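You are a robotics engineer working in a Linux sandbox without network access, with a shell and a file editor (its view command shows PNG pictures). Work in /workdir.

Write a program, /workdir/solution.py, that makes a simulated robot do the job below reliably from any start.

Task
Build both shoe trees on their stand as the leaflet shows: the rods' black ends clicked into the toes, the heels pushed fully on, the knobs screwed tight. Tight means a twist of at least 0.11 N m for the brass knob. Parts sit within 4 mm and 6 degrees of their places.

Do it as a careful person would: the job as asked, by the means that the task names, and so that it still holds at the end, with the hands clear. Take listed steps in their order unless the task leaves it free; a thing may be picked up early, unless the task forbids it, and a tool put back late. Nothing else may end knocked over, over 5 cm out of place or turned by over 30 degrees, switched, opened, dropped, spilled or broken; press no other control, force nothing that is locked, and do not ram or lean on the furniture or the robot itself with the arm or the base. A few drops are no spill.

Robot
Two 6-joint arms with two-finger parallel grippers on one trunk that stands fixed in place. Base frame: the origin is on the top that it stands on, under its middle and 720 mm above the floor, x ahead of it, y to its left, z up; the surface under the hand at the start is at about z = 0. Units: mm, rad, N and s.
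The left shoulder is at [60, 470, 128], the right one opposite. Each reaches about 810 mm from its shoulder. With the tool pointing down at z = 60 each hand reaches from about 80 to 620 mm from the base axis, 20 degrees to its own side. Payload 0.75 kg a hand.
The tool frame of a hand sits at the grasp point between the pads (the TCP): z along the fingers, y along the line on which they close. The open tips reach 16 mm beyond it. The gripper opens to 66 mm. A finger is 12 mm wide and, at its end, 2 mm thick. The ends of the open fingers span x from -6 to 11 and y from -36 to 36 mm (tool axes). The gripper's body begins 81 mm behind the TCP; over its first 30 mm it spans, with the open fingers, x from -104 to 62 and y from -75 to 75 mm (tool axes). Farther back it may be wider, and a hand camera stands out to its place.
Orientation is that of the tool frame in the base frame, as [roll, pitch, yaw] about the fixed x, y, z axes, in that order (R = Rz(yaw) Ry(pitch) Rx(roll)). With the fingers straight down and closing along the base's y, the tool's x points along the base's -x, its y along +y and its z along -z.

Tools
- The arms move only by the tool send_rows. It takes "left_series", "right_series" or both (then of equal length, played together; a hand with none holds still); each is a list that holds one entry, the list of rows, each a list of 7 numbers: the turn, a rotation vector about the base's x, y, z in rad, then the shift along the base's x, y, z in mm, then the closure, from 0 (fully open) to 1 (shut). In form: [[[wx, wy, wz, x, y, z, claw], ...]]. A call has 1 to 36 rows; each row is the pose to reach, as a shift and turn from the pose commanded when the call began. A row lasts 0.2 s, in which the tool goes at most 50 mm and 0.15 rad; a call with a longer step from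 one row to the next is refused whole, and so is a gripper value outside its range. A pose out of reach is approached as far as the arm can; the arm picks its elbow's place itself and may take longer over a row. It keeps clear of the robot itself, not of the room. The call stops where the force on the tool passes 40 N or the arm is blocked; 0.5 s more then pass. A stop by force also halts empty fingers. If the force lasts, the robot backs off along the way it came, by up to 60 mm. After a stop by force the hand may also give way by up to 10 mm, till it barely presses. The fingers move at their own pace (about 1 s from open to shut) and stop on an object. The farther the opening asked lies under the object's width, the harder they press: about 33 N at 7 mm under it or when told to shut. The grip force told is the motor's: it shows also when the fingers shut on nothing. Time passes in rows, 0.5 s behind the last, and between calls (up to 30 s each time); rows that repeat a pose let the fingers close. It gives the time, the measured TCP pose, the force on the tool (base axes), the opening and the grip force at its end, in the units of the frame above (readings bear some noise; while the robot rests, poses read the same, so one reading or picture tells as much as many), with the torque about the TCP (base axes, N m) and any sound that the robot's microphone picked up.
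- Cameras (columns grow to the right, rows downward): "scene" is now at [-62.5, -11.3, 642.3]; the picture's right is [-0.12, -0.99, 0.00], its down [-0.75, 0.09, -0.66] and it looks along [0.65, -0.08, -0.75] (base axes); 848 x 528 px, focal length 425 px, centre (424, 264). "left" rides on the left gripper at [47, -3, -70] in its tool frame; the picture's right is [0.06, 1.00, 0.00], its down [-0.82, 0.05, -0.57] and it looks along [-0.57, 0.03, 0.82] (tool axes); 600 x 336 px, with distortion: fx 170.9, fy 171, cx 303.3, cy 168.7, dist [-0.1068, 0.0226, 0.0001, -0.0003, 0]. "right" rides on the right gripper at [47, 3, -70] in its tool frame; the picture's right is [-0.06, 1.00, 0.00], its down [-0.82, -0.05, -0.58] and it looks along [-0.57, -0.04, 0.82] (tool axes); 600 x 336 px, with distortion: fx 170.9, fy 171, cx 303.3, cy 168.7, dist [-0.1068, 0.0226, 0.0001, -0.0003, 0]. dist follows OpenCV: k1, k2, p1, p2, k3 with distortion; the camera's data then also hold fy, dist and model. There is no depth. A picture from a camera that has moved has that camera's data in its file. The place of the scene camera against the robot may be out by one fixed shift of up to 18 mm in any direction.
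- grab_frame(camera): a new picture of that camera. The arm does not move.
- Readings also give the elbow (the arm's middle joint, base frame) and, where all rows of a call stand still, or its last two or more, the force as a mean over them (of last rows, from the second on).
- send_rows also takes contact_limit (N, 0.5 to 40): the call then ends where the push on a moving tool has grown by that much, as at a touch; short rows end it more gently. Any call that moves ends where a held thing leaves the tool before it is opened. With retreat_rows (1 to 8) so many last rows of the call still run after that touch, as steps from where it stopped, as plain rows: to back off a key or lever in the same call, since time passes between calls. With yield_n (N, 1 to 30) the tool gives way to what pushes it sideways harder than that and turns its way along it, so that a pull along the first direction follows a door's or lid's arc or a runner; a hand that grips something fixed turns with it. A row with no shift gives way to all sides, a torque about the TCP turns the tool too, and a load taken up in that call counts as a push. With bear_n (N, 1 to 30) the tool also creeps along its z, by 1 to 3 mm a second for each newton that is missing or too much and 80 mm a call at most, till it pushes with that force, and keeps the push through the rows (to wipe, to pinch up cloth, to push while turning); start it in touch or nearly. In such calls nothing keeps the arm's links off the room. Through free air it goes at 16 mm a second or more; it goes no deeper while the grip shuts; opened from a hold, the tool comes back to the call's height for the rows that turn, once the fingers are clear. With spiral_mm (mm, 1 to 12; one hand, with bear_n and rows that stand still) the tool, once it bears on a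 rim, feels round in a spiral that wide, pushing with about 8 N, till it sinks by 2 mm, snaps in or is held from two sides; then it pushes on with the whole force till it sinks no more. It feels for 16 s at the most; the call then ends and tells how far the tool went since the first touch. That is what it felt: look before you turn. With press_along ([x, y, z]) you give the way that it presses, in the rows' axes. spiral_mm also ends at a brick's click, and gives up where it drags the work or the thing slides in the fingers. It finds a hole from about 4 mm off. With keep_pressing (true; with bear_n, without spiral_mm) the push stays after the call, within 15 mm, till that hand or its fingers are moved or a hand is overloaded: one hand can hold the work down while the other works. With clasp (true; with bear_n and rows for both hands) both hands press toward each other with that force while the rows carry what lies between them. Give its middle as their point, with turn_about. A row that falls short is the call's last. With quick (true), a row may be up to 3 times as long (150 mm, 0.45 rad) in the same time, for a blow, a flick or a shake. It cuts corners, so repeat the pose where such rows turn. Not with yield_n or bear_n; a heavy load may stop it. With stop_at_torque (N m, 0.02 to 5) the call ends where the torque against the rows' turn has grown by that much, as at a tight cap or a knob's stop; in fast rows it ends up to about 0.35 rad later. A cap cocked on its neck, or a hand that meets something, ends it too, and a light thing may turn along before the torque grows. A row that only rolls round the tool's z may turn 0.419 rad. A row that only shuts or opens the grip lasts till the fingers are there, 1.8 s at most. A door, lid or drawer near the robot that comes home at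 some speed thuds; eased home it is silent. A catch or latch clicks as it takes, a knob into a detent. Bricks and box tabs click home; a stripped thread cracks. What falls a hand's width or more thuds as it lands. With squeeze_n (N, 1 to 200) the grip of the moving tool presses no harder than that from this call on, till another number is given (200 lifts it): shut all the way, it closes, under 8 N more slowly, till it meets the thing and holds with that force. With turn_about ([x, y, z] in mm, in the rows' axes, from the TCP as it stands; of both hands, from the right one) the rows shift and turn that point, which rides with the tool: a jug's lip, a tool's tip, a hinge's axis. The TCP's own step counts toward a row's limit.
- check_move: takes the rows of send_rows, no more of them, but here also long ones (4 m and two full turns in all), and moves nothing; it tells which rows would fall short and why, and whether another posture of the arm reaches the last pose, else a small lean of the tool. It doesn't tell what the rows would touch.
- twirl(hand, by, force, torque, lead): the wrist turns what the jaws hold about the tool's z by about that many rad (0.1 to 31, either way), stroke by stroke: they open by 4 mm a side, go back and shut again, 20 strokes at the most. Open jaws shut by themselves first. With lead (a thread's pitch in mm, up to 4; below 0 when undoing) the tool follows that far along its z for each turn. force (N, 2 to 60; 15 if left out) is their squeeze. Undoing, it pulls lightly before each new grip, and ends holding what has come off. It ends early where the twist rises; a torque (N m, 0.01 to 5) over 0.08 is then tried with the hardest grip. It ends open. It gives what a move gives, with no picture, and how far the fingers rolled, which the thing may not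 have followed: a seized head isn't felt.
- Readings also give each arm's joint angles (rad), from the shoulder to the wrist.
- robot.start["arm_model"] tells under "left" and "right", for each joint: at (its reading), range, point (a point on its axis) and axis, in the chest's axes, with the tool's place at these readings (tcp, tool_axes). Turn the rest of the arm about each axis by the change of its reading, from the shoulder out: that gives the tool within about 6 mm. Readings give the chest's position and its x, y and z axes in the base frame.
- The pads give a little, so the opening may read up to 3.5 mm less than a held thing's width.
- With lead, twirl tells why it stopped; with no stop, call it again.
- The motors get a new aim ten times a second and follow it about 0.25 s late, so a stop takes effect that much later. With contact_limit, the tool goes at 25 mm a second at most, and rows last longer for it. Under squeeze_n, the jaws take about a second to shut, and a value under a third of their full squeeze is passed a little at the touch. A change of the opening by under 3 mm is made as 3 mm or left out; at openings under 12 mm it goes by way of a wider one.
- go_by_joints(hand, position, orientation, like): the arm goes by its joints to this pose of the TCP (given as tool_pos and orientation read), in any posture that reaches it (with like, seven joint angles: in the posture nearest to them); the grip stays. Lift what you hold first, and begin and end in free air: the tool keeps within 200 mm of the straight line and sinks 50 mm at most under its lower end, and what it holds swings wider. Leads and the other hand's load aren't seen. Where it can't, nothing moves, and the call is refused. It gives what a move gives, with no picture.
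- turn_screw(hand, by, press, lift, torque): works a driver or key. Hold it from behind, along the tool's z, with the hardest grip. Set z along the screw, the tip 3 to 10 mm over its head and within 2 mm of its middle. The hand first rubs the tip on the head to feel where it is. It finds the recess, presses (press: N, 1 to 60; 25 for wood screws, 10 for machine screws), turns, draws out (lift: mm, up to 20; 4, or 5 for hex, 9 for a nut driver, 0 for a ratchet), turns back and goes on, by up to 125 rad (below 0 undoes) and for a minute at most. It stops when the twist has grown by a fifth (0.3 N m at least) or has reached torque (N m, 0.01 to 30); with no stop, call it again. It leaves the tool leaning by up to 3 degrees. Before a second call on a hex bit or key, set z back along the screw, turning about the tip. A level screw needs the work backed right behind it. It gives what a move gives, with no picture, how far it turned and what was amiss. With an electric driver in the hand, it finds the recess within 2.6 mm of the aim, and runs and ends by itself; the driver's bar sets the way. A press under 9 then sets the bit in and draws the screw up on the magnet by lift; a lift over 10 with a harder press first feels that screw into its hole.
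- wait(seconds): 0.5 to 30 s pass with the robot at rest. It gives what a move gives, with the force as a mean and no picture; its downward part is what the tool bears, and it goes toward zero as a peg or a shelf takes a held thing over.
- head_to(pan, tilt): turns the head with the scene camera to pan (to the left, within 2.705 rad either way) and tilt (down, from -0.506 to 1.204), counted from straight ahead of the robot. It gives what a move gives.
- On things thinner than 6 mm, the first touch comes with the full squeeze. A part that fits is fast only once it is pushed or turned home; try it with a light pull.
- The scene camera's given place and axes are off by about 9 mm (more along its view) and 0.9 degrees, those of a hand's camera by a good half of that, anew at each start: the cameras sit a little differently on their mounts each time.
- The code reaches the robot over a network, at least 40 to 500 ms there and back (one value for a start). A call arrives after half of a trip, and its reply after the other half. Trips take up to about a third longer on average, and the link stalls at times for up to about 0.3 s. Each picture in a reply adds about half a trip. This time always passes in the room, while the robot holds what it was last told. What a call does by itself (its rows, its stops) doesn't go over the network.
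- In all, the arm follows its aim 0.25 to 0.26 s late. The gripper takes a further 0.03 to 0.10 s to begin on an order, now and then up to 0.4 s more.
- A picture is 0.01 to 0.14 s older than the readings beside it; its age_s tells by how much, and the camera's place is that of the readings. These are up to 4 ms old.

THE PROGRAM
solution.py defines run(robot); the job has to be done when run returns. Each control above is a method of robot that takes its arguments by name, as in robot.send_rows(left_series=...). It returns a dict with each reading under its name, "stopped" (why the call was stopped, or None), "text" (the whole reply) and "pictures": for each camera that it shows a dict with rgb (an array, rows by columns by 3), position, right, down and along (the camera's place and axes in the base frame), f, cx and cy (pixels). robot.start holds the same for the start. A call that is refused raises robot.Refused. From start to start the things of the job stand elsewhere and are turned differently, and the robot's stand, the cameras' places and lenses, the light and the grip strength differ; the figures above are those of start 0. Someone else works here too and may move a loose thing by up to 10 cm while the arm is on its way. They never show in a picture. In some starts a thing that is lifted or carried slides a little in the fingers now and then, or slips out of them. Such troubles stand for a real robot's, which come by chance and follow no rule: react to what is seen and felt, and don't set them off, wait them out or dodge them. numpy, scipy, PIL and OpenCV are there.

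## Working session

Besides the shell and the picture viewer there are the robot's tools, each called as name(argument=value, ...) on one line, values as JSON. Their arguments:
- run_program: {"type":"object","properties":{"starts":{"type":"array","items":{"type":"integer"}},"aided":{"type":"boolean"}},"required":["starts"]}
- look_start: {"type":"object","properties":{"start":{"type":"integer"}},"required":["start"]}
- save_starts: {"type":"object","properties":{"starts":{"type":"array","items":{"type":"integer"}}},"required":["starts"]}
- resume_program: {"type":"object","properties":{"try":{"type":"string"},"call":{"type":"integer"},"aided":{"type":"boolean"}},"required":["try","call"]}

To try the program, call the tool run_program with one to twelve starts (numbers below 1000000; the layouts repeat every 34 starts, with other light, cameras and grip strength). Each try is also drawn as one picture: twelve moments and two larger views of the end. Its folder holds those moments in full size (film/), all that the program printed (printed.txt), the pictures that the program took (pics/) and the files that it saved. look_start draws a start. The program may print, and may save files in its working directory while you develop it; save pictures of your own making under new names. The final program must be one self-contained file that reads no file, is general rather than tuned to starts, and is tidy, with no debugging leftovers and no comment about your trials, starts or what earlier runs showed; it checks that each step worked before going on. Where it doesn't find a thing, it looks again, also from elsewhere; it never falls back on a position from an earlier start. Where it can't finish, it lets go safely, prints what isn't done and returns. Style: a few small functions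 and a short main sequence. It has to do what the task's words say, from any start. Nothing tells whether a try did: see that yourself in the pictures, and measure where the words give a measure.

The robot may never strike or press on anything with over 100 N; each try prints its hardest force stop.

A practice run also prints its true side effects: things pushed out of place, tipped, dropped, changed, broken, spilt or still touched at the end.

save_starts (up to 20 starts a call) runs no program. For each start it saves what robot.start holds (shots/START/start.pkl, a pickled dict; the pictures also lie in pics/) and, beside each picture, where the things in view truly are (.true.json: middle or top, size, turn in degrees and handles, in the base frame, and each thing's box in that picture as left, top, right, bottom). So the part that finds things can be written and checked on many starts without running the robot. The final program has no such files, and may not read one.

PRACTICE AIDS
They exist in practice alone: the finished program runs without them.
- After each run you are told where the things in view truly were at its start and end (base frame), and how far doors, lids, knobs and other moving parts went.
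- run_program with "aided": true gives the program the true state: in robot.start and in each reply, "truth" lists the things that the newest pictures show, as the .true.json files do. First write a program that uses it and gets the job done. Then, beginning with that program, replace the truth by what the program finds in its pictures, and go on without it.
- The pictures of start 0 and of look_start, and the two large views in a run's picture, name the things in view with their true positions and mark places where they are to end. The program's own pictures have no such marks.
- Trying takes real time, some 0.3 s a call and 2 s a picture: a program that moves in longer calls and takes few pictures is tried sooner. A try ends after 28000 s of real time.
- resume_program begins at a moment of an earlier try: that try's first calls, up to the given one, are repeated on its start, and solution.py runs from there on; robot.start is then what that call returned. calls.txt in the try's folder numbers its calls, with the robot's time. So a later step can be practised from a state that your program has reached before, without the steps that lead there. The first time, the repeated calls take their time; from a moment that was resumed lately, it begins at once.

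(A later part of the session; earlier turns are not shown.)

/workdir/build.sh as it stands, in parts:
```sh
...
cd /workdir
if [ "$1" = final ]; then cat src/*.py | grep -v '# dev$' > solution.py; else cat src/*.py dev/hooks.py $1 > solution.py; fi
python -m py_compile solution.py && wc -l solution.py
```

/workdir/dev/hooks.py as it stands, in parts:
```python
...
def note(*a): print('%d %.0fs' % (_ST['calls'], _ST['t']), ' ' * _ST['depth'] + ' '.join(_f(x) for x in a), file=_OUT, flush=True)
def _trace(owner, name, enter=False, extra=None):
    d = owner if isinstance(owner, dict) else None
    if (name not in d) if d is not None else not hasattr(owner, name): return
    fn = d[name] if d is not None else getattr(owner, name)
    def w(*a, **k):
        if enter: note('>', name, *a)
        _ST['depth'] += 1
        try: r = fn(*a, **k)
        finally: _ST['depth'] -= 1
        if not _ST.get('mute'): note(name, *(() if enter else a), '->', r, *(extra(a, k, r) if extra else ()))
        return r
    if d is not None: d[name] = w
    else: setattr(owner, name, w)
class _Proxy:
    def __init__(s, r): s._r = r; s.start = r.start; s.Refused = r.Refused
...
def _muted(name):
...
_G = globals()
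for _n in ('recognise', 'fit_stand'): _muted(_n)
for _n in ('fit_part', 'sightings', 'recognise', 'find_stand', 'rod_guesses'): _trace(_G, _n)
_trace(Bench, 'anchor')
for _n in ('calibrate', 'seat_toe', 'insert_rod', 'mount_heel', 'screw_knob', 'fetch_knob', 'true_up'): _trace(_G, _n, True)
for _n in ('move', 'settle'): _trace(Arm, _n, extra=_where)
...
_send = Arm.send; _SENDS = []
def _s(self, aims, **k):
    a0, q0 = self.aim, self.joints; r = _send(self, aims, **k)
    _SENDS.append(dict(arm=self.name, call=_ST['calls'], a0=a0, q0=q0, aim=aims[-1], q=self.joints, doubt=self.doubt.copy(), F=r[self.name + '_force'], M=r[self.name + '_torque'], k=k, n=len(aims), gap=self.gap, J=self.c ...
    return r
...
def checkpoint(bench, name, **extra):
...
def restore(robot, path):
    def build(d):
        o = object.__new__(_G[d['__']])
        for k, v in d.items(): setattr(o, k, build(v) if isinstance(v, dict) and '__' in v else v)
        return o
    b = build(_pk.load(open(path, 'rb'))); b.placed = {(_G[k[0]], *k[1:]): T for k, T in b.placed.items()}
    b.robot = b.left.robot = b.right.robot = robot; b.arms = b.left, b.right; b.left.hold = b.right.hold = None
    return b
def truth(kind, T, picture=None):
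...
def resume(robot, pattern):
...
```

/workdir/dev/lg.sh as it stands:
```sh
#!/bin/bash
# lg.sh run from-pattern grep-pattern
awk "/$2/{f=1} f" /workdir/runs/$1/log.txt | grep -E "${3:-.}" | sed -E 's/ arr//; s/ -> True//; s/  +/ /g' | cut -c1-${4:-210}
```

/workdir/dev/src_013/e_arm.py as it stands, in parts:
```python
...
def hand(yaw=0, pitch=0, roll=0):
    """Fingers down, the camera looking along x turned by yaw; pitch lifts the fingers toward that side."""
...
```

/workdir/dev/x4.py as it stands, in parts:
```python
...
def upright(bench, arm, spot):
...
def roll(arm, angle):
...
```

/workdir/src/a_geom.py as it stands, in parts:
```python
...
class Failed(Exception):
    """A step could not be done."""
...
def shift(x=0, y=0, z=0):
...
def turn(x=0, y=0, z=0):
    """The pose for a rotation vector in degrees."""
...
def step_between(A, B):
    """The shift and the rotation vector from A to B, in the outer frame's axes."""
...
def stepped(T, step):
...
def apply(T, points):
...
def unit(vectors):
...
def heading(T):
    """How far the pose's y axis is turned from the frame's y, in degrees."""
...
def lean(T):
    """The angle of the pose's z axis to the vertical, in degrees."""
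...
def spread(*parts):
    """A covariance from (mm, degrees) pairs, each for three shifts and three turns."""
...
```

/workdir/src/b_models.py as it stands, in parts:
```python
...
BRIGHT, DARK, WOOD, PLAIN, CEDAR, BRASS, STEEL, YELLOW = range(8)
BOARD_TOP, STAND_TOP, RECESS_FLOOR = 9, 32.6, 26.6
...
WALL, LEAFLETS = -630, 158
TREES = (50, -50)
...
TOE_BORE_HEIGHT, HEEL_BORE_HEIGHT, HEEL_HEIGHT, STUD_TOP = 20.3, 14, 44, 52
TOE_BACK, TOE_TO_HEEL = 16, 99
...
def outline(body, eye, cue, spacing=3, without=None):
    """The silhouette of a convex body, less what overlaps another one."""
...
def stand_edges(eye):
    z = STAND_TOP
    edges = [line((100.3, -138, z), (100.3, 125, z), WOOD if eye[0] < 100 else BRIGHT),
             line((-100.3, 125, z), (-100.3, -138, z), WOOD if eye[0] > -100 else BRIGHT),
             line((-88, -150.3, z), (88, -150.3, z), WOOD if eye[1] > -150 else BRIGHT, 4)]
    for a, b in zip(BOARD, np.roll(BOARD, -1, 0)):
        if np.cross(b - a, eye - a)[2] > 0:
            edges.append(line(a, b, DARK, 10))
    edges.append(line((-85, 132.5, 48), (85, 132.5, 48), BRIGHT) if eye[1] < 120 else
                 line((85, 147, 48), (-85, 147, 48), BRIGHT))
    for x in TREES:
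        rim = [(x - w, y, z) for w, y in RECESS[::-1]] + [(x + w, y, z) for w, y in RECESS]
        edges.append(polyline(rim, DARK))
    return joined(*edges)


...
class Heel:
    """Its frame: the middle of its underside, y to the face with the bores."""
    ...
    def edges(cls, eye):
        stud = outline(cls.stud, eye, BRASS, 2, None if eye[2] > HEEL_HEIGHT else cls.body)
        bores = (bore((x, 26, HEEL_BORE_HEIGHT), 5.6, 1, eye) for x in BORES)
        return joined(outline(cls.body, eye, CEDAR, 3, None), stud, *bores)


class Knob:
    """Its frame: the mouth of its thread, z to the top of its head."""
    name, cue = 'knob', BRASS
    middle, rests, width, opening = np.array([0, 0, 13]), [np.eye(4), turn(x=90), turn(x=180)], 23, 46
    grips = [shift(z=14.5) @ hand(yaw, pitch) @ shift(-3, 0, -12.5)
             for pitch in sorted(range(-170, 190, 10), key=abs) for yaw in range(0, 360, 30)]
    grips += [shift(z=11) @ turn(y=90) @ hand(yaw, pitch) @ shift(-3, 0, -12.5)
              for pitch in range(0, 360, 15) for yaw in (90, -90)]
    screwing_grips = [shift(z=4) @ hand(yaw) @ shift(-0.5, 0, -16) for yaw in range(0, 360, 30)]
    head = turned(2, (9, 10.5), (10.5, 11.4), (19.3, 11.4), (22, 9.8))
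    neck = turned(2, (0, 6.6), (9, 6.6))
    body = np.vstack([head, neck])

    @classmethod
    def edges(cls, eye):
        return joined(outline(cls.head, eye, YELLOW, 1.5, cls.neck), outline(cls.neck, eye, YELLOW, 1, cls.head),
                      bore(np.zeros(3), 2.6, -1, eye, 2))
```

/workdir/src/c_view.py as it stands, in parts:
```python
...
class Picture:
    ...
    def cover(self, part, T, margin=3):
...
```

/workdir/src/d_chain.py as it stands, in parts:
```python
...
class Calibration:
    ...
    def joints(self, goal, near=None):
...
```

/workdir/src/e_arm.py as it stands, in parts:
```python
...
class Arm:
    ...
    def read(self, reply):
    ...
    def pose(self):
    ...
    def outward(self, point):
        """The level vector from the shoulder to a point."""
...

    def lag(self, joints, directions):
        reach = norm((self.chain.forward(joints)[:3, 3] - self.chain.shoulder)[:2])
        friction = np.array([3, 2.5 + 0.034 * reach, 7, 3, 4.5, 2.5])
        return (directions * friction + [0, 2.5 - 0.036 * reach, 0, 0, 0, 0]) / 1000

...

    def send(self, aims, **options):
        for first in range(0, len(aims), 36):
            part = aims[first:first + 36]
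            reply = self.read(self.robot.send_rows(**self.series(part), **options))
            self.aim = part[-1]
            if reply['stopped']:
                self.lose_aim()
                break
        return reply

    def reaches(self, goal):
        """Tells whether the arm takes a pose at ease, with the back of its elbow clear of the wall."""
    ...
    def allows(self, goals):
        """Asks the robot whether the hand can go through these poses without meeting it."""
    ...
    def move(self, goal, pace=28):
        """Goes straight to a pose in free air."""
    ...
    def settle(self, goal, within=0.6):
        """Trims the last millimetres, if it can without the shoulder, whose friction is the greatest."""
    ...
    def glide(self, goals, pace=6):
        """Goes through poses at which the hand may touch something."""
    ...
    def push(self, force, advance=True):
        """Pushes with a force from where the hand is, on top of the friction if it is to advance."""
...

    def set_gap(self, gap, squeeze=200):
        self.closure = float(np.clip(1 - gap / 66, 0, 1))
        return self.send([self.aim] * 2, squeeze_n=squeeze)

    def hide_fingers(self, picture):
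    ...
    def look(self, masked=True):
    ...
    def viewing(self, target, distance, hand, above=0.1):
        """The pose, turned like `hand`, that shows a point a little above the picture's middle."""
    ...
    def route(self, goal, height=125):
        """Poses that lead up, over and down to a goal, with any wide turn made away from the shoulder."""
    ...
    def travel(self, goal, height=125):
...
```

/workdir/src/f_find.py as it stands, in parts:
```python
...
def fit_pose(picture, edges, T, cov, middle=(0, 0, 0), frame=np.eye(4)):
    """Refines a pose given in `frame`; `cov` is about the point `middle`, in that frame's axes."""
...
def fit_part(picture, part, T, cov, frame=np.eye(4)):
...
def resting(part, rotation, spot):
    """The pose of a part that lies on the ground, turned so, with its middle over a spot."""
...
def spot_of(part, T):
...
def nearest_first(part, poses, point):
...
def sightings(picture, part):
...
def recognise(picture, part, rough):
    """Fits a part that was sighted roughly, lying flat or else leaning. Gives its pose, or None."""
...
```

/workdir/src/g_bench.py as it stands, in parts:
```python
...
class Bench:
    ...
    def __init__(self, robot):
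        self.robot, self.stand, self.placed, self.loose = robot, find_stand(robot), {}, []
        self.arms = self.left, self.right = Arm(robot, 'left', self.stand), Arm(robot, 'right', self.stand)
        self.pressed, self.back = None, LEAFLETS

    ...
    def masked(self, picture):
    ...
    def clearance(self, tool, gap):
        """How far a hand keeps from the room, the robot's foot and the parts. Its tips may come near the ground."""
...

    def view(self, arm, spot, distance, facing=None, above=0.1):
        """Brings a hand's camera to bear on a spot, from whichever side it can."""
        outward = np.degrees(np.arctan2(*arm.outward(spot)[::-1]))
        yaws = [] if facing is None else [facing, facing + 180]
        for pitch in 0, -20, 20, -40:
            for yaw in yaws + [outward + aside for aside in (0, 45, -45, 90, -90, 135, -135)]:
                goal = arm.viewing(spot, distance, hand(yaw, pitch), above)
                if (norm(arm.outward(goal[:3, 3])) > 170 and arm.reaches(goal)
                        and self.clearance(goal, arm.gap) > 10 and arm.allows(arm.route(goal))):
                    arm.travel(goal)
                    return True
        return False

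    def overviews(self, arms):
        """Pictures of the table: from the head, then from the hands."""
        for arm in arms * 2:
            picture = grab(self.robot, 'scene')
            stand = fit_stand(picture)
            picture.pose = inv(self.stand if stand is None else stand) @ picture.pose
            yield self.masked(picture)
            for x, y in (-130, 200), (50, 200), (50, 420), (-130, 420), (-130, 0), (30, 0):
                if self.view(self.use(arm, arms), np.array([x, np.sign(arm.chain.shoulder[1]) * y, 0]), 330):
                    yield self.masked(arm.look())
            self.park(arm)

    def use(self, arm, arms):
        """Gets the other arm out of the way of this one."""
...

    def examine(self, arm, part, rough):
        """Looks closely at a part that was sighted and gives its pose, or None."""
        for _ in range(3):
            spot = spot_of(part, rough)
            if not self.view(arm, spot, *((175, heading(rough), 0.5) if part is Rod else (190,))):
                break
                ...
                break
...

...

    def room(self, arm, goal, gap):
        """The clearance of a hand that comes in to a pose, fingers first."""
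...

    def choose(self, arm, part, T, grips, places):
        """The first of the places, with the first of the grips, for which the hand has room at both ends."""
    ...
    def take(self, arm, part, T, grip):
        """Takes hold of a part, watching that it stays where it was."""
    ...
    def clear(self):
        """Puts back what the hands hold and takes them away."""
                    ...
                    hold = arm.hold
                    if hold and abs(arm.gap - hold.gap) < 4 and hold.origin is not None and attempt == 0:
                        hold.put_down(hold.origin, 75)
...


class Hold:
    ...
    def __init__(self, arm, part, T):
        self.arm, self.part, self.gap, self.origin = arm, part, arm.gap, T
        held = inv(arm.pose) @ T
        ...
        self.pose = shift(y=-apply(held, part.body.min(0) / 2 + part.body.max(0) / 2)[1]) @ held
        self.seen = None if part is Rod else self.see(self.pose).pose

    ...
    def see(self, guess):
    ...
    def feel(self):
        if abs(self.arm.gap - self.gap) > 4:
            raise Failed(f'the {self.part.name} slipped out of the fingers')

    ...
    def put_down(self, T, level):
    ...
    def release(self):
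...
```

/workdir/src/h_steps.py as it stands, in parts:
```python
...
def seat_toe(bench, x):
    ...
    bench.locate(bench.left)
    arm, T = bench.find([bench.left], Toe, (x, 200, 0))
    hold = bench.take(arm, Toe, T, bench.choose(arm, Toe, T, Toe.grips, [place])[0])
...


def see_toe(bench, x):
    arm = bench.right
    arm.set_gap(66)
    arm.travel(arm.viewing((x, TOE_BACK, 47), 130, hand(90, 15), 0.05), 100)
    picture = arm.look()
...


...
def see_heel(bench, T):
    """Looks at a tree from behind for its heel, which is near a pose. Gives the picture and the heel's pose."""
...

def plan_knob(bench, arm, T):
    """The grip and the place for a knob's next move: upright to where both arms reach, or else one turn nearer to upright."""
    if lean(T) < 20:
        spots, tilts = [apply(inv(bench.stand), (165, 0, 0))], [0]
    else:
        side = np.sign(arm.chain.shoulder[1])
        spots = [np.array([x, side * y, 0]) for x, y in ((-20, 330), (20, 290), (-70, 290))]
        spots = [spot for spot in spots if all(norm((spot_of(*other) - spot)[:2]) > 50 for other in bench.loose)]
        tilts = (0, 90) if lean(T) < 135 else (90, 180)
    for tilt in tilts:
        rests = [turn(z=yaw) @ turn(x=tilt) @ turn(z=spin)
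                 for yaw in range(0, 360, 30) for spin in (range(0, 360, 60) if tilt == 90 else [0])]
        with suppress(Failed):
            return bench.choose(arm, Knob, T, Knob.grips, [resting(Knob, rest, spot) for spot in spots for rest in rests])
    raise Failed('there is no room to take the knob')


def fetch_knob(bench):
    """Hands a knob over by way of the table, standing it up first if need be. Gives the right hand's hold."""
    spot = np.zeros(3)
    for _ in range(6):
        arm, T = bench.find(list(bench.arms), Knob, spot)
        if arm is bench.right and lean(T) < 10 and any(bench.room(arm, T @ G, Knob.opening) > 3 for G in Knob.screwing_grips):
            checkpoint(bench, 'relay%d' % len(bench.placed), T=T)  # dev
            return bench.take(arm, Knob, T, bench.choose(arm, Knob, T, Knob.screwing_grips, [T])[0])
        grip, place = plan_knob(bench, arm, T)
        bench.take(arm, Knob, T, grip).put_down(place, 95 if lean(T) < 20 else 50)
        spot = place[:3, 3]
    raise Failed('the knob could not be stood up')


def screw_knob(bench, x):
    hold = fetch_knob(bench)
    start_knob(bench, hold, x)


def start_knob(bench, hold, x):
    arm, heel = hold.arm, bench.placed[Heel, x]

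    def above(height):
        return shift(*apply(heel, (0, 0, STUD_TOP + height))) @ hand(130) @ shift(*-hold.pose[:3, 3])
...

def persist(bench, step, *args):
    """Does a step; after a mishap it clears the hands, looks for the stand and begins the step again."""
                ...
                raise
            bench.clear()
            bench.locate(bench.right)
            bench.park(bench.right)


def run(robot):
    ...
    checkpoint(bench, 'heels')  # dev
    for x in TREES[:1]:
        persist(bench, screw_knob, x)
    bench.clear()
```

```bash
cd /workdir; python - <<'E'
s=open('src/b_models.py').read()
s=s.replace("(19.3, 11.4), (22, 9.8))","(19.3, 11.4), (22, 9.5))")
s=s.replace("middle, rests, width, opening = np.array([0, 0, 13]), [np.eye(4), turn(x=90), turn(x=180)], 23, 46",
"middle, width, opening = np.array([0, 0, 13]), 23, 46\n    rests = [np.eye(4), turn(x=180), *(turn(z=yaw) @ turn(x=90) for yaw in range(0, 360, 24))]")
s=s.replace("outline(cls.stud, eye, BRASS, 2,","outline(cls.stud, eye, YELLOW, 2,")
open('src/b_models.py','w').write(s)

s=open('src/f_find.py').read()
s+='''

def meeting(pictures, spots):
    """The point nearest to the lines of sight through a spot of each picture."""
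    eyes = [picture.pose[:3, 3] for picture in pictures]
    across = [np.eye(3) - np.outer(ray, ray) for ray in unit(np.subtract(spots, eyes))]
    return np.linalg.solve(sum(across), sum(plane @ eye for plane, eye in zip(across, eyes)))


def recognise_knob(pictures, spots):
    """Tells from two low views how a knob lies. Gives its pose, or None."""
    spot = meeting(pictures, spots)
    guesses = [shift(*spot) @ rest @ shift(*-Knob.middle) for rest in Knob.rests]
    trials = [[fit_part(picture, Knob, T, spread((2, (0.2, 0.2, 6)))) for picture in pictures] for T in guesses]
    fits = max(trials, key=lambda fits: sum(fit.share for fit in fits))
    note('knob shares', str(np.round([[fit.share for fit in fits] for fits in trials], 2).T.tolist()))  # dev
    if min(fit.share for fit in fits) < 0.55:
        return None
    between = stepped(fits[0].pose, step_between(fits[0].pose, fits[1].pose) / 2)
    return resting(Knob, between, meeting(pictures, [spot_of(Knob, fit.pose) for fit in fits]))
'''
open('src/f_find.py','w').write(s)

s=open('src/g_bench.py').read()
a=s.index("    def view(self"); b=s.index("    def overviews")
s=s[:a]+'''    def view(self, arm, spot, distance, facing=None, above=0.1, pitches=(0, -20, 20, -40), unlike=None):
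        """Brings a hand's camera to bear on a spot, from whichever side it can, or from another than `unlike`."""
        yaws = [] if facing is None else [facing, facing + 180]
        yaws += list(arm.bearing(spot) + np.roll([0, 45, -45, 90, -90, 135, -135], -self.misses))
        for pitch in pitches:
            for yaw in yaws:
                goal = arm.viewing(spot, distance, hand(yaw, pitch), above)
                sight = unit(spot - apply(goal, arm.calibration.mount_as_told[:3, 3]))
                if ((unlike is None or sight @ unit(spot - unlike.pose[:3, 3]) < 0.85)
                        and norm(arm.outward(goal[:3, 3])) > 170 and arm.reaches(goal)
                        and self.clearance(goal, 66) > 10 and arm.allows(arm.route(goal))):
                    arm.open()
                    arm.travel(goal)
                    return True
        return False

'''+s[b:]
a=s.index("    def examine(self"); b=s.index("    def room(self")
s=s[:a]+'''    def close_up(self, arm, part, rough, unlike=None):
        """Gives a close picture of a part that was sighted and its rough pose in it, following it if it has moved."""
        for _ in range(3):
            spot = spot_of(part, rough)
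            how = {Rod: (175, heading(rough), 0.5), Knob: (150, None, 0.1, (27, 15, 0, -20))}.get(part, (190,))
            if not self.view(arm, spot, *how, unlike=unlike):
                break
            picture = self.masked(arm.look())
            near = nearest_first(part, sightings(picture, part), spot)
            if not near or norm(spot_of(part, near[0]) - spot) > 140:
                break
            rough = near[0]
            if norm(spot_of(part, rough) - spot) < 25:
                return picture, rough
        raise Failed(f'the {part.name} is not seen from near')

    def examine(self, arm, part, rough):
        """Looks closely at a part that was sighted and gives its pose."""
        picture, rough = self.close_up(arm, part, rough)
        if part is Knob:
            other, again = self.close_up(arm, part, rough, picture)
            T = recognise_knob([picture, other], [spot_of(part, rough), spot_of(part, again)])
        else:
            T = recognise(picture, part, rough)
        if T is None:
            raise Failed(f'this is no {part.name}')
        picture.cover(part, T, 6)
        self.loose = [(kind, other) for kind in (Heel, Knob) for other in sightings(picture, kind)]
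        return T

    def candidates(self, arms, part, toward, expected):
        yield from expected
        for picture in self.overviews(arms):
            self.sighted = nearest_first(part, sightings(picture, part), toward)[:4]
            yield from self.sighted

    def find(self, arms, part, toward, *expected):
        """Looks for a loose part, the nearest to a point first. Gives the arm that is at it, and its pose."""
        self.loose = []
        for rough in self.candidates(arms, part, toward, expected):
            arm = min(arms, key=lambda arm: norm(arm.outward(spot_of(part, rough) - (0, 50, 0))))
            with suppress(Failed):
                return arm, self.examine(self.use(arm, arms), part, rough)
            self.misses += 1
        raise Failed(f'no {part.name} was found')

'''+s[b:]
s=s.replace("self.pressed, self.back = None, LEAFLETS","self.pressed, self.back, self.sighted, self.misses = None, LEAFLETS, [], 0")
s=s.replace("self.seen = None if part is Rod else self.see(self.pose).pose","self.seen = None if part in (Rod, Knob) else self.see(self.pose).pose")
s=s.replace('''        if abs(self.arm.gap - self.gap) > 4:
            raise Failed(f'the {self.part.name} slipped out of the fingers')''','''        if not self.arm.holds:
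            raise Failed(f'the {self.part.name} slipped out of the fingers')''')
s=s.replace("if hold and abs(arm.gap - hold.gap) < 4 and hold.origin is not None and attempt == 0:","if arm.holds and hold.origin is not None and attempt == 0:")
s=s.replace("self.arm, self.part, self.gap, self.origin = arm, part, arm.gap, T","self.arm, self.part, self.origin = arm, part, T")
open('src/g_bench.py','w').write(s)

s=open('src/e_arm.py').read()
s=s.replace('''    def lag(self, joints''','''    def bearing(self, point):
        return np.degrees(np.arctan2(*self.outward(point)[::-1]))

    @property
    def holds(self):
        return self.hold is not None and self.gap > self.hold.part.width / 2

    def lag(self, joints''')
s=s.replace('''    def set_gap(self, gap, squeeze=200):
        self.closure = float(np.clip(1 - gap / 66, 0, 1))
        return self.send([self.aim] * 2, squeeze_n=squeeze)
''','''    def roll(self, angle, **options):
        """Turns the last joint alone: clockwise, seen from behind the hand, by an angle in degrees."""
        end = self.aim + np.radians(angle) * np.eye(6)[5]
        aims = list(np.linspace(self.aim, end, int(abs(angle) / 8) + 2)[1:])
        return self.send(aims, 22, **options)

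    def set_gap(self, gap, squeeze=200):
        self.closure = float(np.clip(1 - gap / 66, 0, 1))
        return self.send([self.aim] * 2, squeeze_n=squeeze)

    def open(self):
        if self.closure:
            self.set_gap(66)
''')
s=s.replace('''    def send(self, aims, **options):
        for first in range(0, len(aims), 36):
            part = aims[first:first + 36]''','''    def send(self, aims, rows=36, **options):
        for first in range(0, len(aims), rows):
            part = aims[first:first + rows]''')
open('src/e_arm.py','w').write(s)

s=open('src/h_steps.py').read()
s=s.replace("bench.find([bench.left], Toe, (x, 200, 0))","bench.find([bench.left], Toe, (x, 110, 0))")
s=s.replace("    arm.set_gap(66)\n","    arm.open()\n")
a=s.index("def plan_knob"); b=s.index("def persist")
s=s[:a]+'''def plan_knob(bench, arm, T):
    """The grip and the place for a knob's next move: upright to where both arms reach, or else one turn nearer to upright."""
    if lean(T) < 20:
        spots, tilts = apply(inv(bench.stand), [(165, y, 0) for y in (0, 55, -55)]), [0]
    else:
        side = np.sign(arm.chain.shoulder[1])
        spots = np.array([(x, side * y, 0) for x, y in ((-20, 330), (20, 290), (-70, 290))])
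        tilts = (0, 90) if lean(T) < 135 else (90, 180)
    others = [spot_of(Knob, other) for other in bench.sighted + [other for _, other in bench.loose]]
    others = [other for other in others if norm(other - spot_of(Knob, T)) > 20]
    spots = [spot for spot in spots if all(norm((other - spot)[:2]) > 50 for other in others)]
    for tilt in tilts:
        rests = [turn(z=yaw) @ turn(x=tilt) @ turn(z=spin)
                 for yaw in range(0, 360, 30) for spin in (range(0, 360, 60) if tilt == 90 else [0])]
        with suppress(Failed):
            return bench.choose(arm, Knob, T, Knob.grips, [resting(Knob, rest, spot) for spot in spots for rest in rests])
    raise Failed('there is no room to take the knob')


def fetch_knob(bench):
    """Hands a knob over by way of the table, standing it up first if need be. Gives the right hand's hold."""
    expected = []
    for _ in range(6):
        arm, T = bench.find(list(bench.arms), Knob, (-180, 0, 0), *expected)
        truth('knob', T)  # dev
        if arm is bench.right and lean(T) < 10 and any(bench.room(arm, T @ G, Knob.opening) > 3 for G in Knob.screwing_grips):
            checkpoint(bench, 'relay%d' % len(bench.placed), T=T)  # dev
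            return bench.take(arm, Knob, T, bench.choose(arm, Knob, T, Knob.screwing_grips, [T])[0])
        grip, place = plan_knob(bench, arm, T)
        bench.take(arm, Knob, T, grip).put_down(place, 95 if lean(T) < 20 else 50)
        expected = [place]
    raise Failed('the knob could not be stood up')


def wound_back(arm, point):
    """The hand upright at a point, with its wrist turned back as far as it goes."""
    return shift(*point) @ hand(arm.bearing(point) + 160)


def see_under(hold, heel, cov):
    """Fits a heel over which the hand holds a knob."""
    picture = hold.arm.look()
    picture.cover(Knob, hold.where)
    return picture, fit_part(picture, Heel, heel, cov)


def see_stud(hold, heel):
    """Gives the top of a heel's stud."""
    picture, fit = see_under(hold, heel, spread(((2, 2, 0.2), (0.2, 0.2, 2))))
    if fit.share < 0.45:
        raise Failed('the heel is not seen on the stand')
    stud = fit_pose(picture, lambda eye: outline(Heel.stud, eye, YELLOW, 0.7), fit.pose, spread(((1, 1, 0.1), 0.01)))
    note('stud', stud)  # dev
    truth('heel', stud.pose)  # dev
    return stud.pose if stud.share > 0.6 else fit.pose


def pull_test(hold, heel):
    """Lifts a knob a little. Tells whether the heel comes along."""
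    arm = hold.arm
    heel, low = see_under(hold, heel, spread(((2, 2, 0.2), (0.2, 0.2, 3))))[1].pose, arm.pose
    arm.glide([shift(z=5) @ low], 3)
    picture, stayed = see_under(hold, heel, spread((0.3, 0.3)))
    came = fit_part(picture, Heel, shift(*step_between(low, arm.pose)[:3]) @ heel, spread((0.3, 1)))
    note('PULL', step_between(low, arm.pose)[:3], stayed, came)  # dev
    truth('heel', heel)  # dev
    arm.glide([shift(z=-1) @ low], 3)
    return came.count > stayed.count


def start_knob(bench, x):
    """Sets a knob on its stud and gives it the first turn."""
    hold = fetch_knob(bench)
    arm, heel = hold.arm, bench.placed[Heel, x]
    for dx, dy in ASIDES[x]:  # (0, 0), (0, 0), (1.5, 0), (-1.5, 0), (0, 1.5), (0, -1.5):
        def above(height):
            return wound_back(arm, apply(heel, (dx, dy, STUD_TOP + height))) @ shift(*-hold.pose[:3, 3])

        arm.travel(above(28), 130)
        hold.feel()
        heel = see_stud(hold, heel)
        for height in 16, 6:
            arm.move(above(height), 8)
        arm.glide([above(-4)], 4)
        note('KNOB', (dx, dy), inv(heel) @ hold.where, _ST['last']['right_force'], arm.gap)  # dev
        truth('knob', hold.where, arm.look())  # dev
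        arm.roll(320)
        note('KNOB rolled', inv(heel) @ hold.where, _ST['last']['right_force'], _ST['last']['right_torque'], arm.gap)  # dev
        truth('knob', hold.where, arm.look())  # dev
        hold.feel()
        if pull_test(hold, heel):
            bench.placed[Knob, x] = heel @ shift(z=HEEL_HEIGHT + 3)
            return hold.release()
    raise Failed('the knob did not catch its thread')


def tighten_knob(bench, x):
    """Screws a knob down stroke by stroke. The hand also keeps the heel in line with its toe."""
    arm = bench.right
    goal = wound_back(arm, np.array([x, TOE_BACK + 1 - TOE_TO_HEEL, STAND_TOP + HEEL_HEIGHT + 20]))
    arm.set_gap(Knob.opening)
    arm.travel(shift(z=35) @ goal, 130)
    arm.move(shift(z=8) @ goal, 8)
    for stroke in range(14):
        arm.move(goal, 8)
        arm.settle(goal, 0.8)
        arm.set_gap(0)
        if abs(arm.gap + 1.5 - Knob.width) > 4:
            raise Failed('the knob is not on its stud')
        reply = arm.roll(320, **STOPS[x])
        note('STROKE', stroke, step_between(goal, arm.pose)[:3], reply['right_force'], str(reply['right_torque']), arm.gap, arm.joints[5] * 57.3)  # dev
        truth('knob', arm.pose @ shift(z=20) @ turn(x=180), arm.look())  # dev
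        if reply['stopped'] or stroke == 9:
            break
        arm.set_gap(36)
        arm.roll(-320)
    checkpoint(bench, 'tight%d' % len(bench.placed))  # dev
    arm.push(np.zeros(3))
    arm.set_gap(Knob.opening)
    arm.move(shift(z=50) @ arm.pose)
    picture, T = see_heel(bench, bench.placed[Heel, x])
    truth('heel', T)  # dev
    truth('knob', fit_part(picture, Knob, T @ shift(z=HEEL_HEIGHT), spread(((0.5, 0.5, 2), 0.2))).pose)  # dev


'''+s[b:]
s=s.replace('''    for x in TREES[:1]:
        persist(bench, screw_knob, x)
''','''    for x in TREES:
        persist(bench, start_knob, x)
        persist(bench, tighten_knob, x)
        bench.clear()
''').replace("        bench.clear()\n    bench.clear()\n","        bench.clear()\n")
open('src/h_steps.py','w').write(s)

s=open('dev/hooks.py').read()
s=s.replace("'screw_knob', 'fetch_knob'","'start_knob', 'tighten_knob', 'fetch_knob'").replace("for _n in ('recognise', 'fit_stand'): _muted(_n)","for _n in ('recognise', 'fit_stand'): _muted(_n)")
s=s.replace("for _n in ('fit_part', 'sightings', 'recognise',","_muted('recognise_knob')\nfor _n in ('fit_part', 'sightings', 'recognise', 'recognise_knob',")
s=s.replace("def _s(self, aims, **k):\n    a0, q0 = self.aim, self.joints; r = _send(self, aims, **k)","def _s(self, aims, *a, **k):\n    a0, q0 = self.aim, self.joints; r = _send(self, aims, *a, **k)")
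s=s.replace("    b.robot = b.left.robot","    b.sighted, b.misses = [], 0\n    b.robot = b.left.robot")
s=s.replace("def _trace(owner","def _loud(e): note('   !', str(e))\n_finit = Failed.__init__\nFailed.__init__ = lambda s, *a: (Exception.__init__(s, *a), _loud(s))[0]\ndef _trace(owner")
open('dev/hooks.py','w').write(s)
E
cat > dev/x5.py <<'E'
ASIDES = {50: [(4, 0), (2.5, 0), (0, 0), (0, 0)], -50: [(0, -3.2), (0, 1.8), (0, 0), (0, 0)]}
STOPS = {50: dict(stop_at_torque=0.16), -50: {}}
def dev_run(robot):
    bench = resume(robot, '015_start*/cp_heels.pkl')
    for x in TREES:
        start_knob(bench, x)
        tighten_knob(bench, x)
        bench.clear()
E
./build.sh dev/x5.py; grep -n "right arm\|^68 \|axes" runs/018_start6/log.txt | head -3; grep -E "inf|\[\[" runs/018_start6/log.txt | cut -c1-600 | head -5
```

```text
1700 solution.py
78:68 1038s fit_part pic13 Knob <-0.1 -0.0 19.6 | h0.2 z(-0.2 0.2 -)> arr <54.0 -79.5 134.7 | h-179.6 z(-0.9 -0.7 -)> -> Fit(0.48 n13 <0.3 0.1 19.8 | h0.2 z(0.1 0.1 -)> [ 0.5  0.1  0.2 -0.  -0.3  0. ])
79:68 1038s TRUTH knob true [ 56. -80. 126.] mine-true [-2.3  0.4  0.1] yaw 48.00 tilt 1 stand [341.0, -76.0, 29.0] -90.00 <53.5 -79.7 115.1 | h-179.8 z(0.8 0.5 +)>
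80:68 1038s fit_part pic13 Heel <52.4 -82.6 32.5 | h1.6 z(0.0 0.0 +)> arr -> Fit(0.91 n43 <50.6 -81.8 32.5 | h1.2 z(-0.1 0.1 +)> [-1.8  0.8 -0.1 -0.1 -0.1 -0.4])
49 1001s [np.float64(20.0), np.float64(11.0), np.float64(11.0), np.float64(25.0), np.float64(11.0), np.float64(11.0), np.float64(11.0), np.float64(11.0), np.float64(11.0), np.float64(25.0), np.float64(11.0), np.float64(12.0)] 1.00 [[-3.1  3.1]
chest axes: [[1.0, 0.0, 0.0], [0.0, 1.0, 0.0], [0.0, 0.0, 1.0]]
```

resume_program(try="015_start6", call=446, aided=true)

```text
start 6: the program ran to its end; ended at 1682 s after 320 calls; force stops 0; side effects: none; picture: runs/019_start6/film.png
truly, at the start (base frame, mm): cedar toe piece middle [288.0, 182.0, 35.0], turned -5.0 degrees; cedar heel piece middle [205.0, -418.0, 35.0], turned -18.0 degrees; cedar toe piece middle [402.0, 182.0, 35.0], turned 5.0 degrees; cedar heel piece middle [349.0, -424.0, 35.0], turned 137.0 degrees; steel rod middle [271.0, -317.0, 23.0], turned 0.0 degrees; steel rod middle [321.0, -317.0, 23.0], turned 0.0 degrees; brass knob middle [409.0, 337.0, 20.0], turned -131.0 degrees; steel rod middle [371.0, -317.0, 23.0], turned 0.0 degrees; steel rod middle [421.0, -317.0, 23.0], turned 0.0 degrees; brass knob middle [189.0, 213.0, 11.0], turned 138.0 degrees; leaflet middle [619.0, -460.0, 133.0], turned -90.0 degrees; shoe tree stand middle [345.0, -75.0, 29.0], turned -90.0 degrees; grey work board middle [345.0, -75.0, 12.0], turned -90.0 degrees; leaflet middle [619.0, 283.0, 133.0], turned -91.0 degrees; yellow football shirt middle [627.0, -65.0, 35.0], its own corners (two of the hem, then the upper outer ends) [[546.0, -60.0, 2.0], [622.0, -42.0, 1.0], [643.0, -163.0, 1.0], [566.0, 8.0, 3.0]],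 the middle of its top edge [719.0, -118.0, 2.0], 17% lying open
truly, at the end (base frame, mm): cedar toe piece middle [291.0, -3.0, 52.0], turned 2.0 degrees; cedar heel piece middle [297.0, -167.0, 58.0], turned -84.0 degrees; cedar toe piece middle [391.0, -2.0, 52.0], turned 2.0 degrees; cedar heel piece middle [395.0, -158.0, 58.0], turned -88.0 degrees; steel rod middle [308.0, -97.0, 46.0], turned 2.0 degrees; steel rod middle [278.0, -98.0, 46.0], turned 2.0 degrees; brass knob middle [297.0, -167.0, 87.0], turned 88.0 degrees; steel rod middle [408.0, -97.0, 46.0], turned 2.0 degrees; steel rod middle [378.0, -97.0, 46.0], turned 2.0 degrees; brass knob middle [395.0, -158.0, 87.0], turned -23.0 degrees; shoe tree stand middle [341.0, -75.0, 29.0], turned -90.0 degrees; grey work board middle [342.0, -75.0, 12.0], turned -90.0 degrees; leaflet middle [619.0, 283.0, 133.0], turned -91.0 degrees
```

```bash
cd /workdir; dev/lg.sh 019_start6 "RESUMED" "!|TRUTH|KNOB|PULL|STROKE|STOP|shares|stud|CHECK|Error|line|heard|crack" 260 | sed -E 's/ stand \[.*//; s/\x27//g; s/the commanded pose is now the measured one//' | head -120
```

```text
14 933s knob shares [[0.98, 0.52, 0.52, 0.64, 0.59, 0.49, 0.52, 0.62, 0.52, 0.59, 0.67, 0.58, 0.59, 0.6, 0.64, 0.65, 0.53], [0.92, 0.56, 0.49, 0.56, 0.7, 0.68, 0.54, 0.54, 0.5, 0.47, 0.5, 0.59, 0.71, 0.71, 0.67, 0.53, 0.42]]
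14 933s TRUTH knob true [-152. 289. 11.] mine-true [-0.5 -0.7 0. ] yaw 138.00 tilt 0
45 1004s knob shares [[1.0, 0.44, 0.63, 0.65, 0.54, 0.44, 0.52, 0.58, 0.69, 0.71, 0.62, 0.56, 0.48, 0.42, 0.54, 0.58, 0.7], [0.92, 0.4, 0.61, 0.61, 0.64, 0.55, 0.35, 0.47, 0.47, 0.51, 0.66, 0.67, 0.63, 0.45, 0.55, 0.41, 0.41]]
45 1004s TRUTH knob true [-188. 75. 11.] mine-true [-1.1 0.4 0. ] yaw 135.00 tilt 0
45 1004s CHECKPOINT relay8 call 45
61 1051s stud Fit(0.88 n7 <51.7 -82.3 32.5 | h1.3 z(-0.1 0.1 +)> [ 0.9 -0.3 -0. 0. 0. -0. ])
61 1051s TRUTH heel true [ 53. -82. 58.] mine-true [-1.4 -0.3 0.5] yaw -88.00 tilt 0
64 1057s KNOB [4 0] <5.0 0.4 51.4 | h-158.5 z(-0.4 -0.2 +)> [11.00 10.90 16.30] 21.40
65 1057s TRUTH knob true [ 59. -80. 95.] mine-true [-2.5 -1.7 -0.1] yaw -22.00 tilt 4
67 1066s KNOB rolled <6.1 -0.1 51.6 | h-117.9 z(-0.1 -0.7 +)> [12.80 8.30 16.20] [-0.22 0.46 0.03] 21.40
68 1066s TRUTH knob true [ 60. -81. 95.] mine-true [-2.3 -1.3 0.1] yaw 19.00 tilt 4
71 1069s PULL [-1.5 -0.6 5.6] Fit(0.79 n34 <50.0 -82.5 32.5 | h0.8 z(-0.1 0.0 +)> [-0.8 -0.2 0.1 0. 0. 0.3]) Fit(0.81 n34 <49.9 -82.4 38.0 | h0.7 z(-1.0 -0.5 +)> [ 0.3 0.2 -0. 0.5 -0.9 0.2])
71 1069s TRUTH heel true [ 53. -82. 58.] mine-true [-2.2 -0.2 0.4] yaw -89.00 tilt 0
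76 1091s stud Fit(0.91 n10 <51.2 -82.6 32.4 | h0.9 z(-0.2 0.1 +)> [ 1.1 -0.7 -0. 0. 0. 0. ])
76 1091s TRUTH heel true [ 53. -82. 58.] mine-true [-1.9 -0.5 0.4] yaw -89.00 tilt 0
79 1097s KNOB [2.50 0] <1.5 -1.0 50.3 | h-158.1 z(-0.0 -0.1 +)> [5.60 4.10 15.80] 21.40
80 1097s TRUTH knob true [ 55. -82. 94.] mine-true [-2.5 -1.4 -0.2] yaw -22.00 tilt 1
82 1106s KNOB rolled <0.9 -0.1 49.5 | h-117.5 z(0.8 -0.1 +)> [5.30 2.00 16.00] [-0.51 0.33 0.08] 21.40
83 1106s TRUTH knob true [ 55. -81. 93.] mine-true [-2.9 -1.5 -0.1] yaw 19.00 tilt 1
86 1109s PULL [-1.1 0.3 5.2] Fit(0.78 n35 <50.3 -82.8 32.4 | h-1.0 z(-0.6 0.2 +)> [-1. -0.3 0.1 -0.1 -0.4 0.4]) Fit(0.86 n37 <50.1 -82.4 37.5 | h-0.6 z(-0.4 0.5 +)> [-0.1 -0.1 -0.1 -0.3 -0.2 0.7])
86 1109s TRUTH heel true [ 53. -82. 64.] mine-true [-1.9 -0.4 -5.6] yaw -90.00 tilt 1
106 1160s STROKE 0 [1.2 0.9 2.3] [3.00 0.90 0.50] [-0.2, 0.26, 0.0] 20.50 159.94
107 1160s TRUTH knob true [ 54. -82. 95.] mine-true [-2.8 0.9 -5.1] yaw 59.00 tilt 0
114 1184s STROKE 1 [-0.9 -1.2 2.6] [0.90 1.40 -4.20] [0.14, -0.35, 0.07] 20.20 159.18
115 1184s TRUTH knob true [ 52. -82. 95.] mine-true [-3. -1.2 -4.8] yaw 108.00 tilt 1
127 1212s STROKE 2 [2. 1.6 1.5] [11.90 10.00 1.80] [-0.25, 0.37, 0.04] 21.40 159.23
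128 1212s TRUTH knob true [ 53. -84. 91.] mine-true [-1.1 3.6 -1.8] yaw 151.00 tilt 1
139 1240s STROKE 3 [ 1. 0.7 -0.2] [5.90 6.40 0.70] [-0.14, 0.16, 0.02] 21.60 159.62
140 1240s TRUTH knob true [ 53. -82. 89.] mine-true [-2. 0.8 -1.6] yaw -167.00 tilt 0
148 1266s STROKE 4 [-1.1 -2.3 -0.8] [7.80 8.80 4.70] [-0.32, 0.24, 0.09] 21.40 159.56
149 1266s TRUTH knob true [ 52. -83. 88.] mine-true [-3.2 -1.3 -1.2] yaw -126.00 tilt 1
162 1298s # send_rows {stop_at_torque: 0.16} STOP stopped in row 15 (right hand): the torque grew by the amount asked;  []
162 1298s STROKE 5 [ 2. -0.3 0.9] [0.20 -0.90 -0.60] [0.05, -0.05, -0.1] 21.60 116.09
163 1298s TRUTH knob true [ 55. -83. 89.] mine-true [-3.2 0.7 -0.4] yaw -26.00 tilt 3
163 1298s CHECKPOINT tight9 call 163
170 1315s TRUTH heel true [ 54. -83. 58.] mine-true [-1.7 1. 0.4] yaw -88.00 tilt 0
170 1315s TRUTH knob true [ 54. -83. 87.] mine-true [-1.6 0.7 -1.4] yaw -23.00 tilt 0
183 1345s knob shares [[0.85, 0.47, 0.48, 0.58, 0.62, 0.69, 0.7, 0.56, 0.56, 0.59, 0.52, 0.53, 0.56, 0.52, 0.58, 0.56, 0.61], [0.97, 0.52, 0.45, 0.59, 0.62, 0.49, 0.57, 0.71, 0.66, 0.47, 0.48, 0.56, 0.59, 0.6, 0.54, 0.68, 0.55]]
183 1345s TRUTH knob true [ 65. 412. 20.] mine-true [-1.9 0.1 0. ] yaw -131.00 tilt 0
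214 1418s knob shares [[1.0, 0.52, 0.67, 0.52, 0.56, 0.5, 0.53, 0.52, 0.71, 0.7, 0.6, 0.53, 0.52, 0.47, 0.7, 0.57, 0.6], [0.79, 0.48, 0.52, 0.6, 0.43, 0.52, 0.52, 0.47, 0.51, 0.59, 0.56, 0.49, 0.5, 0.47, 0.45, 0.48, 0.48]]
214 1418s TRUTH knob true [-186. 74. 11.] mine-true [-1.1 0.9 0. ] yaw -131.00 tilt 0
214 1418s CHECKPOINT relay9 call 214
230 1462s stud Fit(0.90 n18 <-47.6 -82.2 32.5 | h1.4 z(-0.1 0.0 +)> [ 1. -0.6 -0. 0. 0. -0. ])
230 1462s TRUTH heel true [-46. -83. 58.] mine-true [-1.7 0.8 0.5] yaw -88.00 tilt 0
233 1468s KNOB [0 -3.20] <-1.3 -2.8 50.0 | h-148.7 z(-0.0 0.1 +)> [4.80 6.80 17.40] 21.40
234 1468s TRUTH knob true [-46. -85. 93.] mine-true [-3. 0. 0.5] yaw 84.00 tilt 0
236 1478s KNOB rolled <-0.6 -2.9 49.3 | h-107.9 z(0.4 -0.5 +)> [-3.50 -0.60 8.60] [-0.13 -0.14 0.08] 21.40
237 1478s TRUTH knob true [-46. -85. 93.] mine-true [-2.2 -0.2 -0.2] yaw 124.00 tilt 0
240 1480s PULL [-2. -0.2 3.7] Fit(0.57 n26 <-49.7 -85.2 32.5 | h1.9 z(-0.4 0.2 +)> [-1.4 -0.7 -0.1 -0.2 -0.4 0. ]) Fit(0.70 n31 <-50.6 -85.2 36.4 | h2.0 z(0.1 0.4 +)> [-0.1 -0.4 0.1 -0.4 0.2 0.1])
240 1480s TRUTH heel true [-48. -86. 62.] mine-true [-0.5 1.6 -3.4] yaw -88.00 tilt 1
257 1526s STROKE 0 [-0.9 -0.5 -0.2] [0.40 2.50 -3.50] [0.33, -0.29, 0.11] 20.30 159.62
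258 1526s TRUTH knob true [-49. -85. 92.] mine-true [-2. 2.5 -4.6] yaw 163.00 tilt 1
266 1551s STROKE 1 [1.8 3. 3. ] [3.90 5.30 -0.50] [-0.04, 0.1, 0.03] 19.80 159.50
267 1551s TRUTH knob true [-48. -86. 94.] mine-true [-0.3 7.1 -3.4] yaw -158.00 tilt 3
275 1576s STROKE 2 [-0.9 0.1 -1.9] [6.60 8.20 2.70] [-0.34, 0.34, 0.0] 20.30 160.05
276 1576s TRUTH knob true [-49. -83. 90.] mine-true [-2. 1. -4.3] yaw -117.00 tilt 0
288 1605s STROKE 3 [2.9 5.7 1.4] [8.70 10.10 2.70] [-0.37, 0.32, 0.03] 19.40 159.68
289 1605s TRUTH knob true [-47. -84. 90.] mine-true [-0.1 7.8 -1. ] yaw -76.00 tilt 3
301 1634s STROKE 4 [-2.1 -1.8 -0.7] [-1.20 -0.30 1.50] [-0.36, 0.2, 0.08] 21.40 159.37
302 1634s TRUTH knob true [-50. -83. 89.] mine-true [-2.2 -0.9 -2.1] yaw -33.00 tilt 1
310 1658s # send_rows {} STOP stopped in row 16 (right hand): the held thing left the tool;  []
310 1658s STROKE 5 [-0.7 5.8 1.9] [-1.10 1.10 -0.70] [-0.1, -0.03, 0.06] 0.00 130.00
311 1658s TRUTH knob true [-41. -94. 88.] mine-true [-9.7 18. 1.5] yaw 89.00 tilt 3
311 1658s CHECKPOINT tight10 call 311
318 1675s TRUTH heel true [-44. -92. 58.] mine-true [-2.5 0.6 0.5] yaw -84.00 tilt 0
318 1675s TRUTH knob true [-44. -92. 87.] mine-true [-1.9 0.1 -3. ] yaw 88.00 tilt 0
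```

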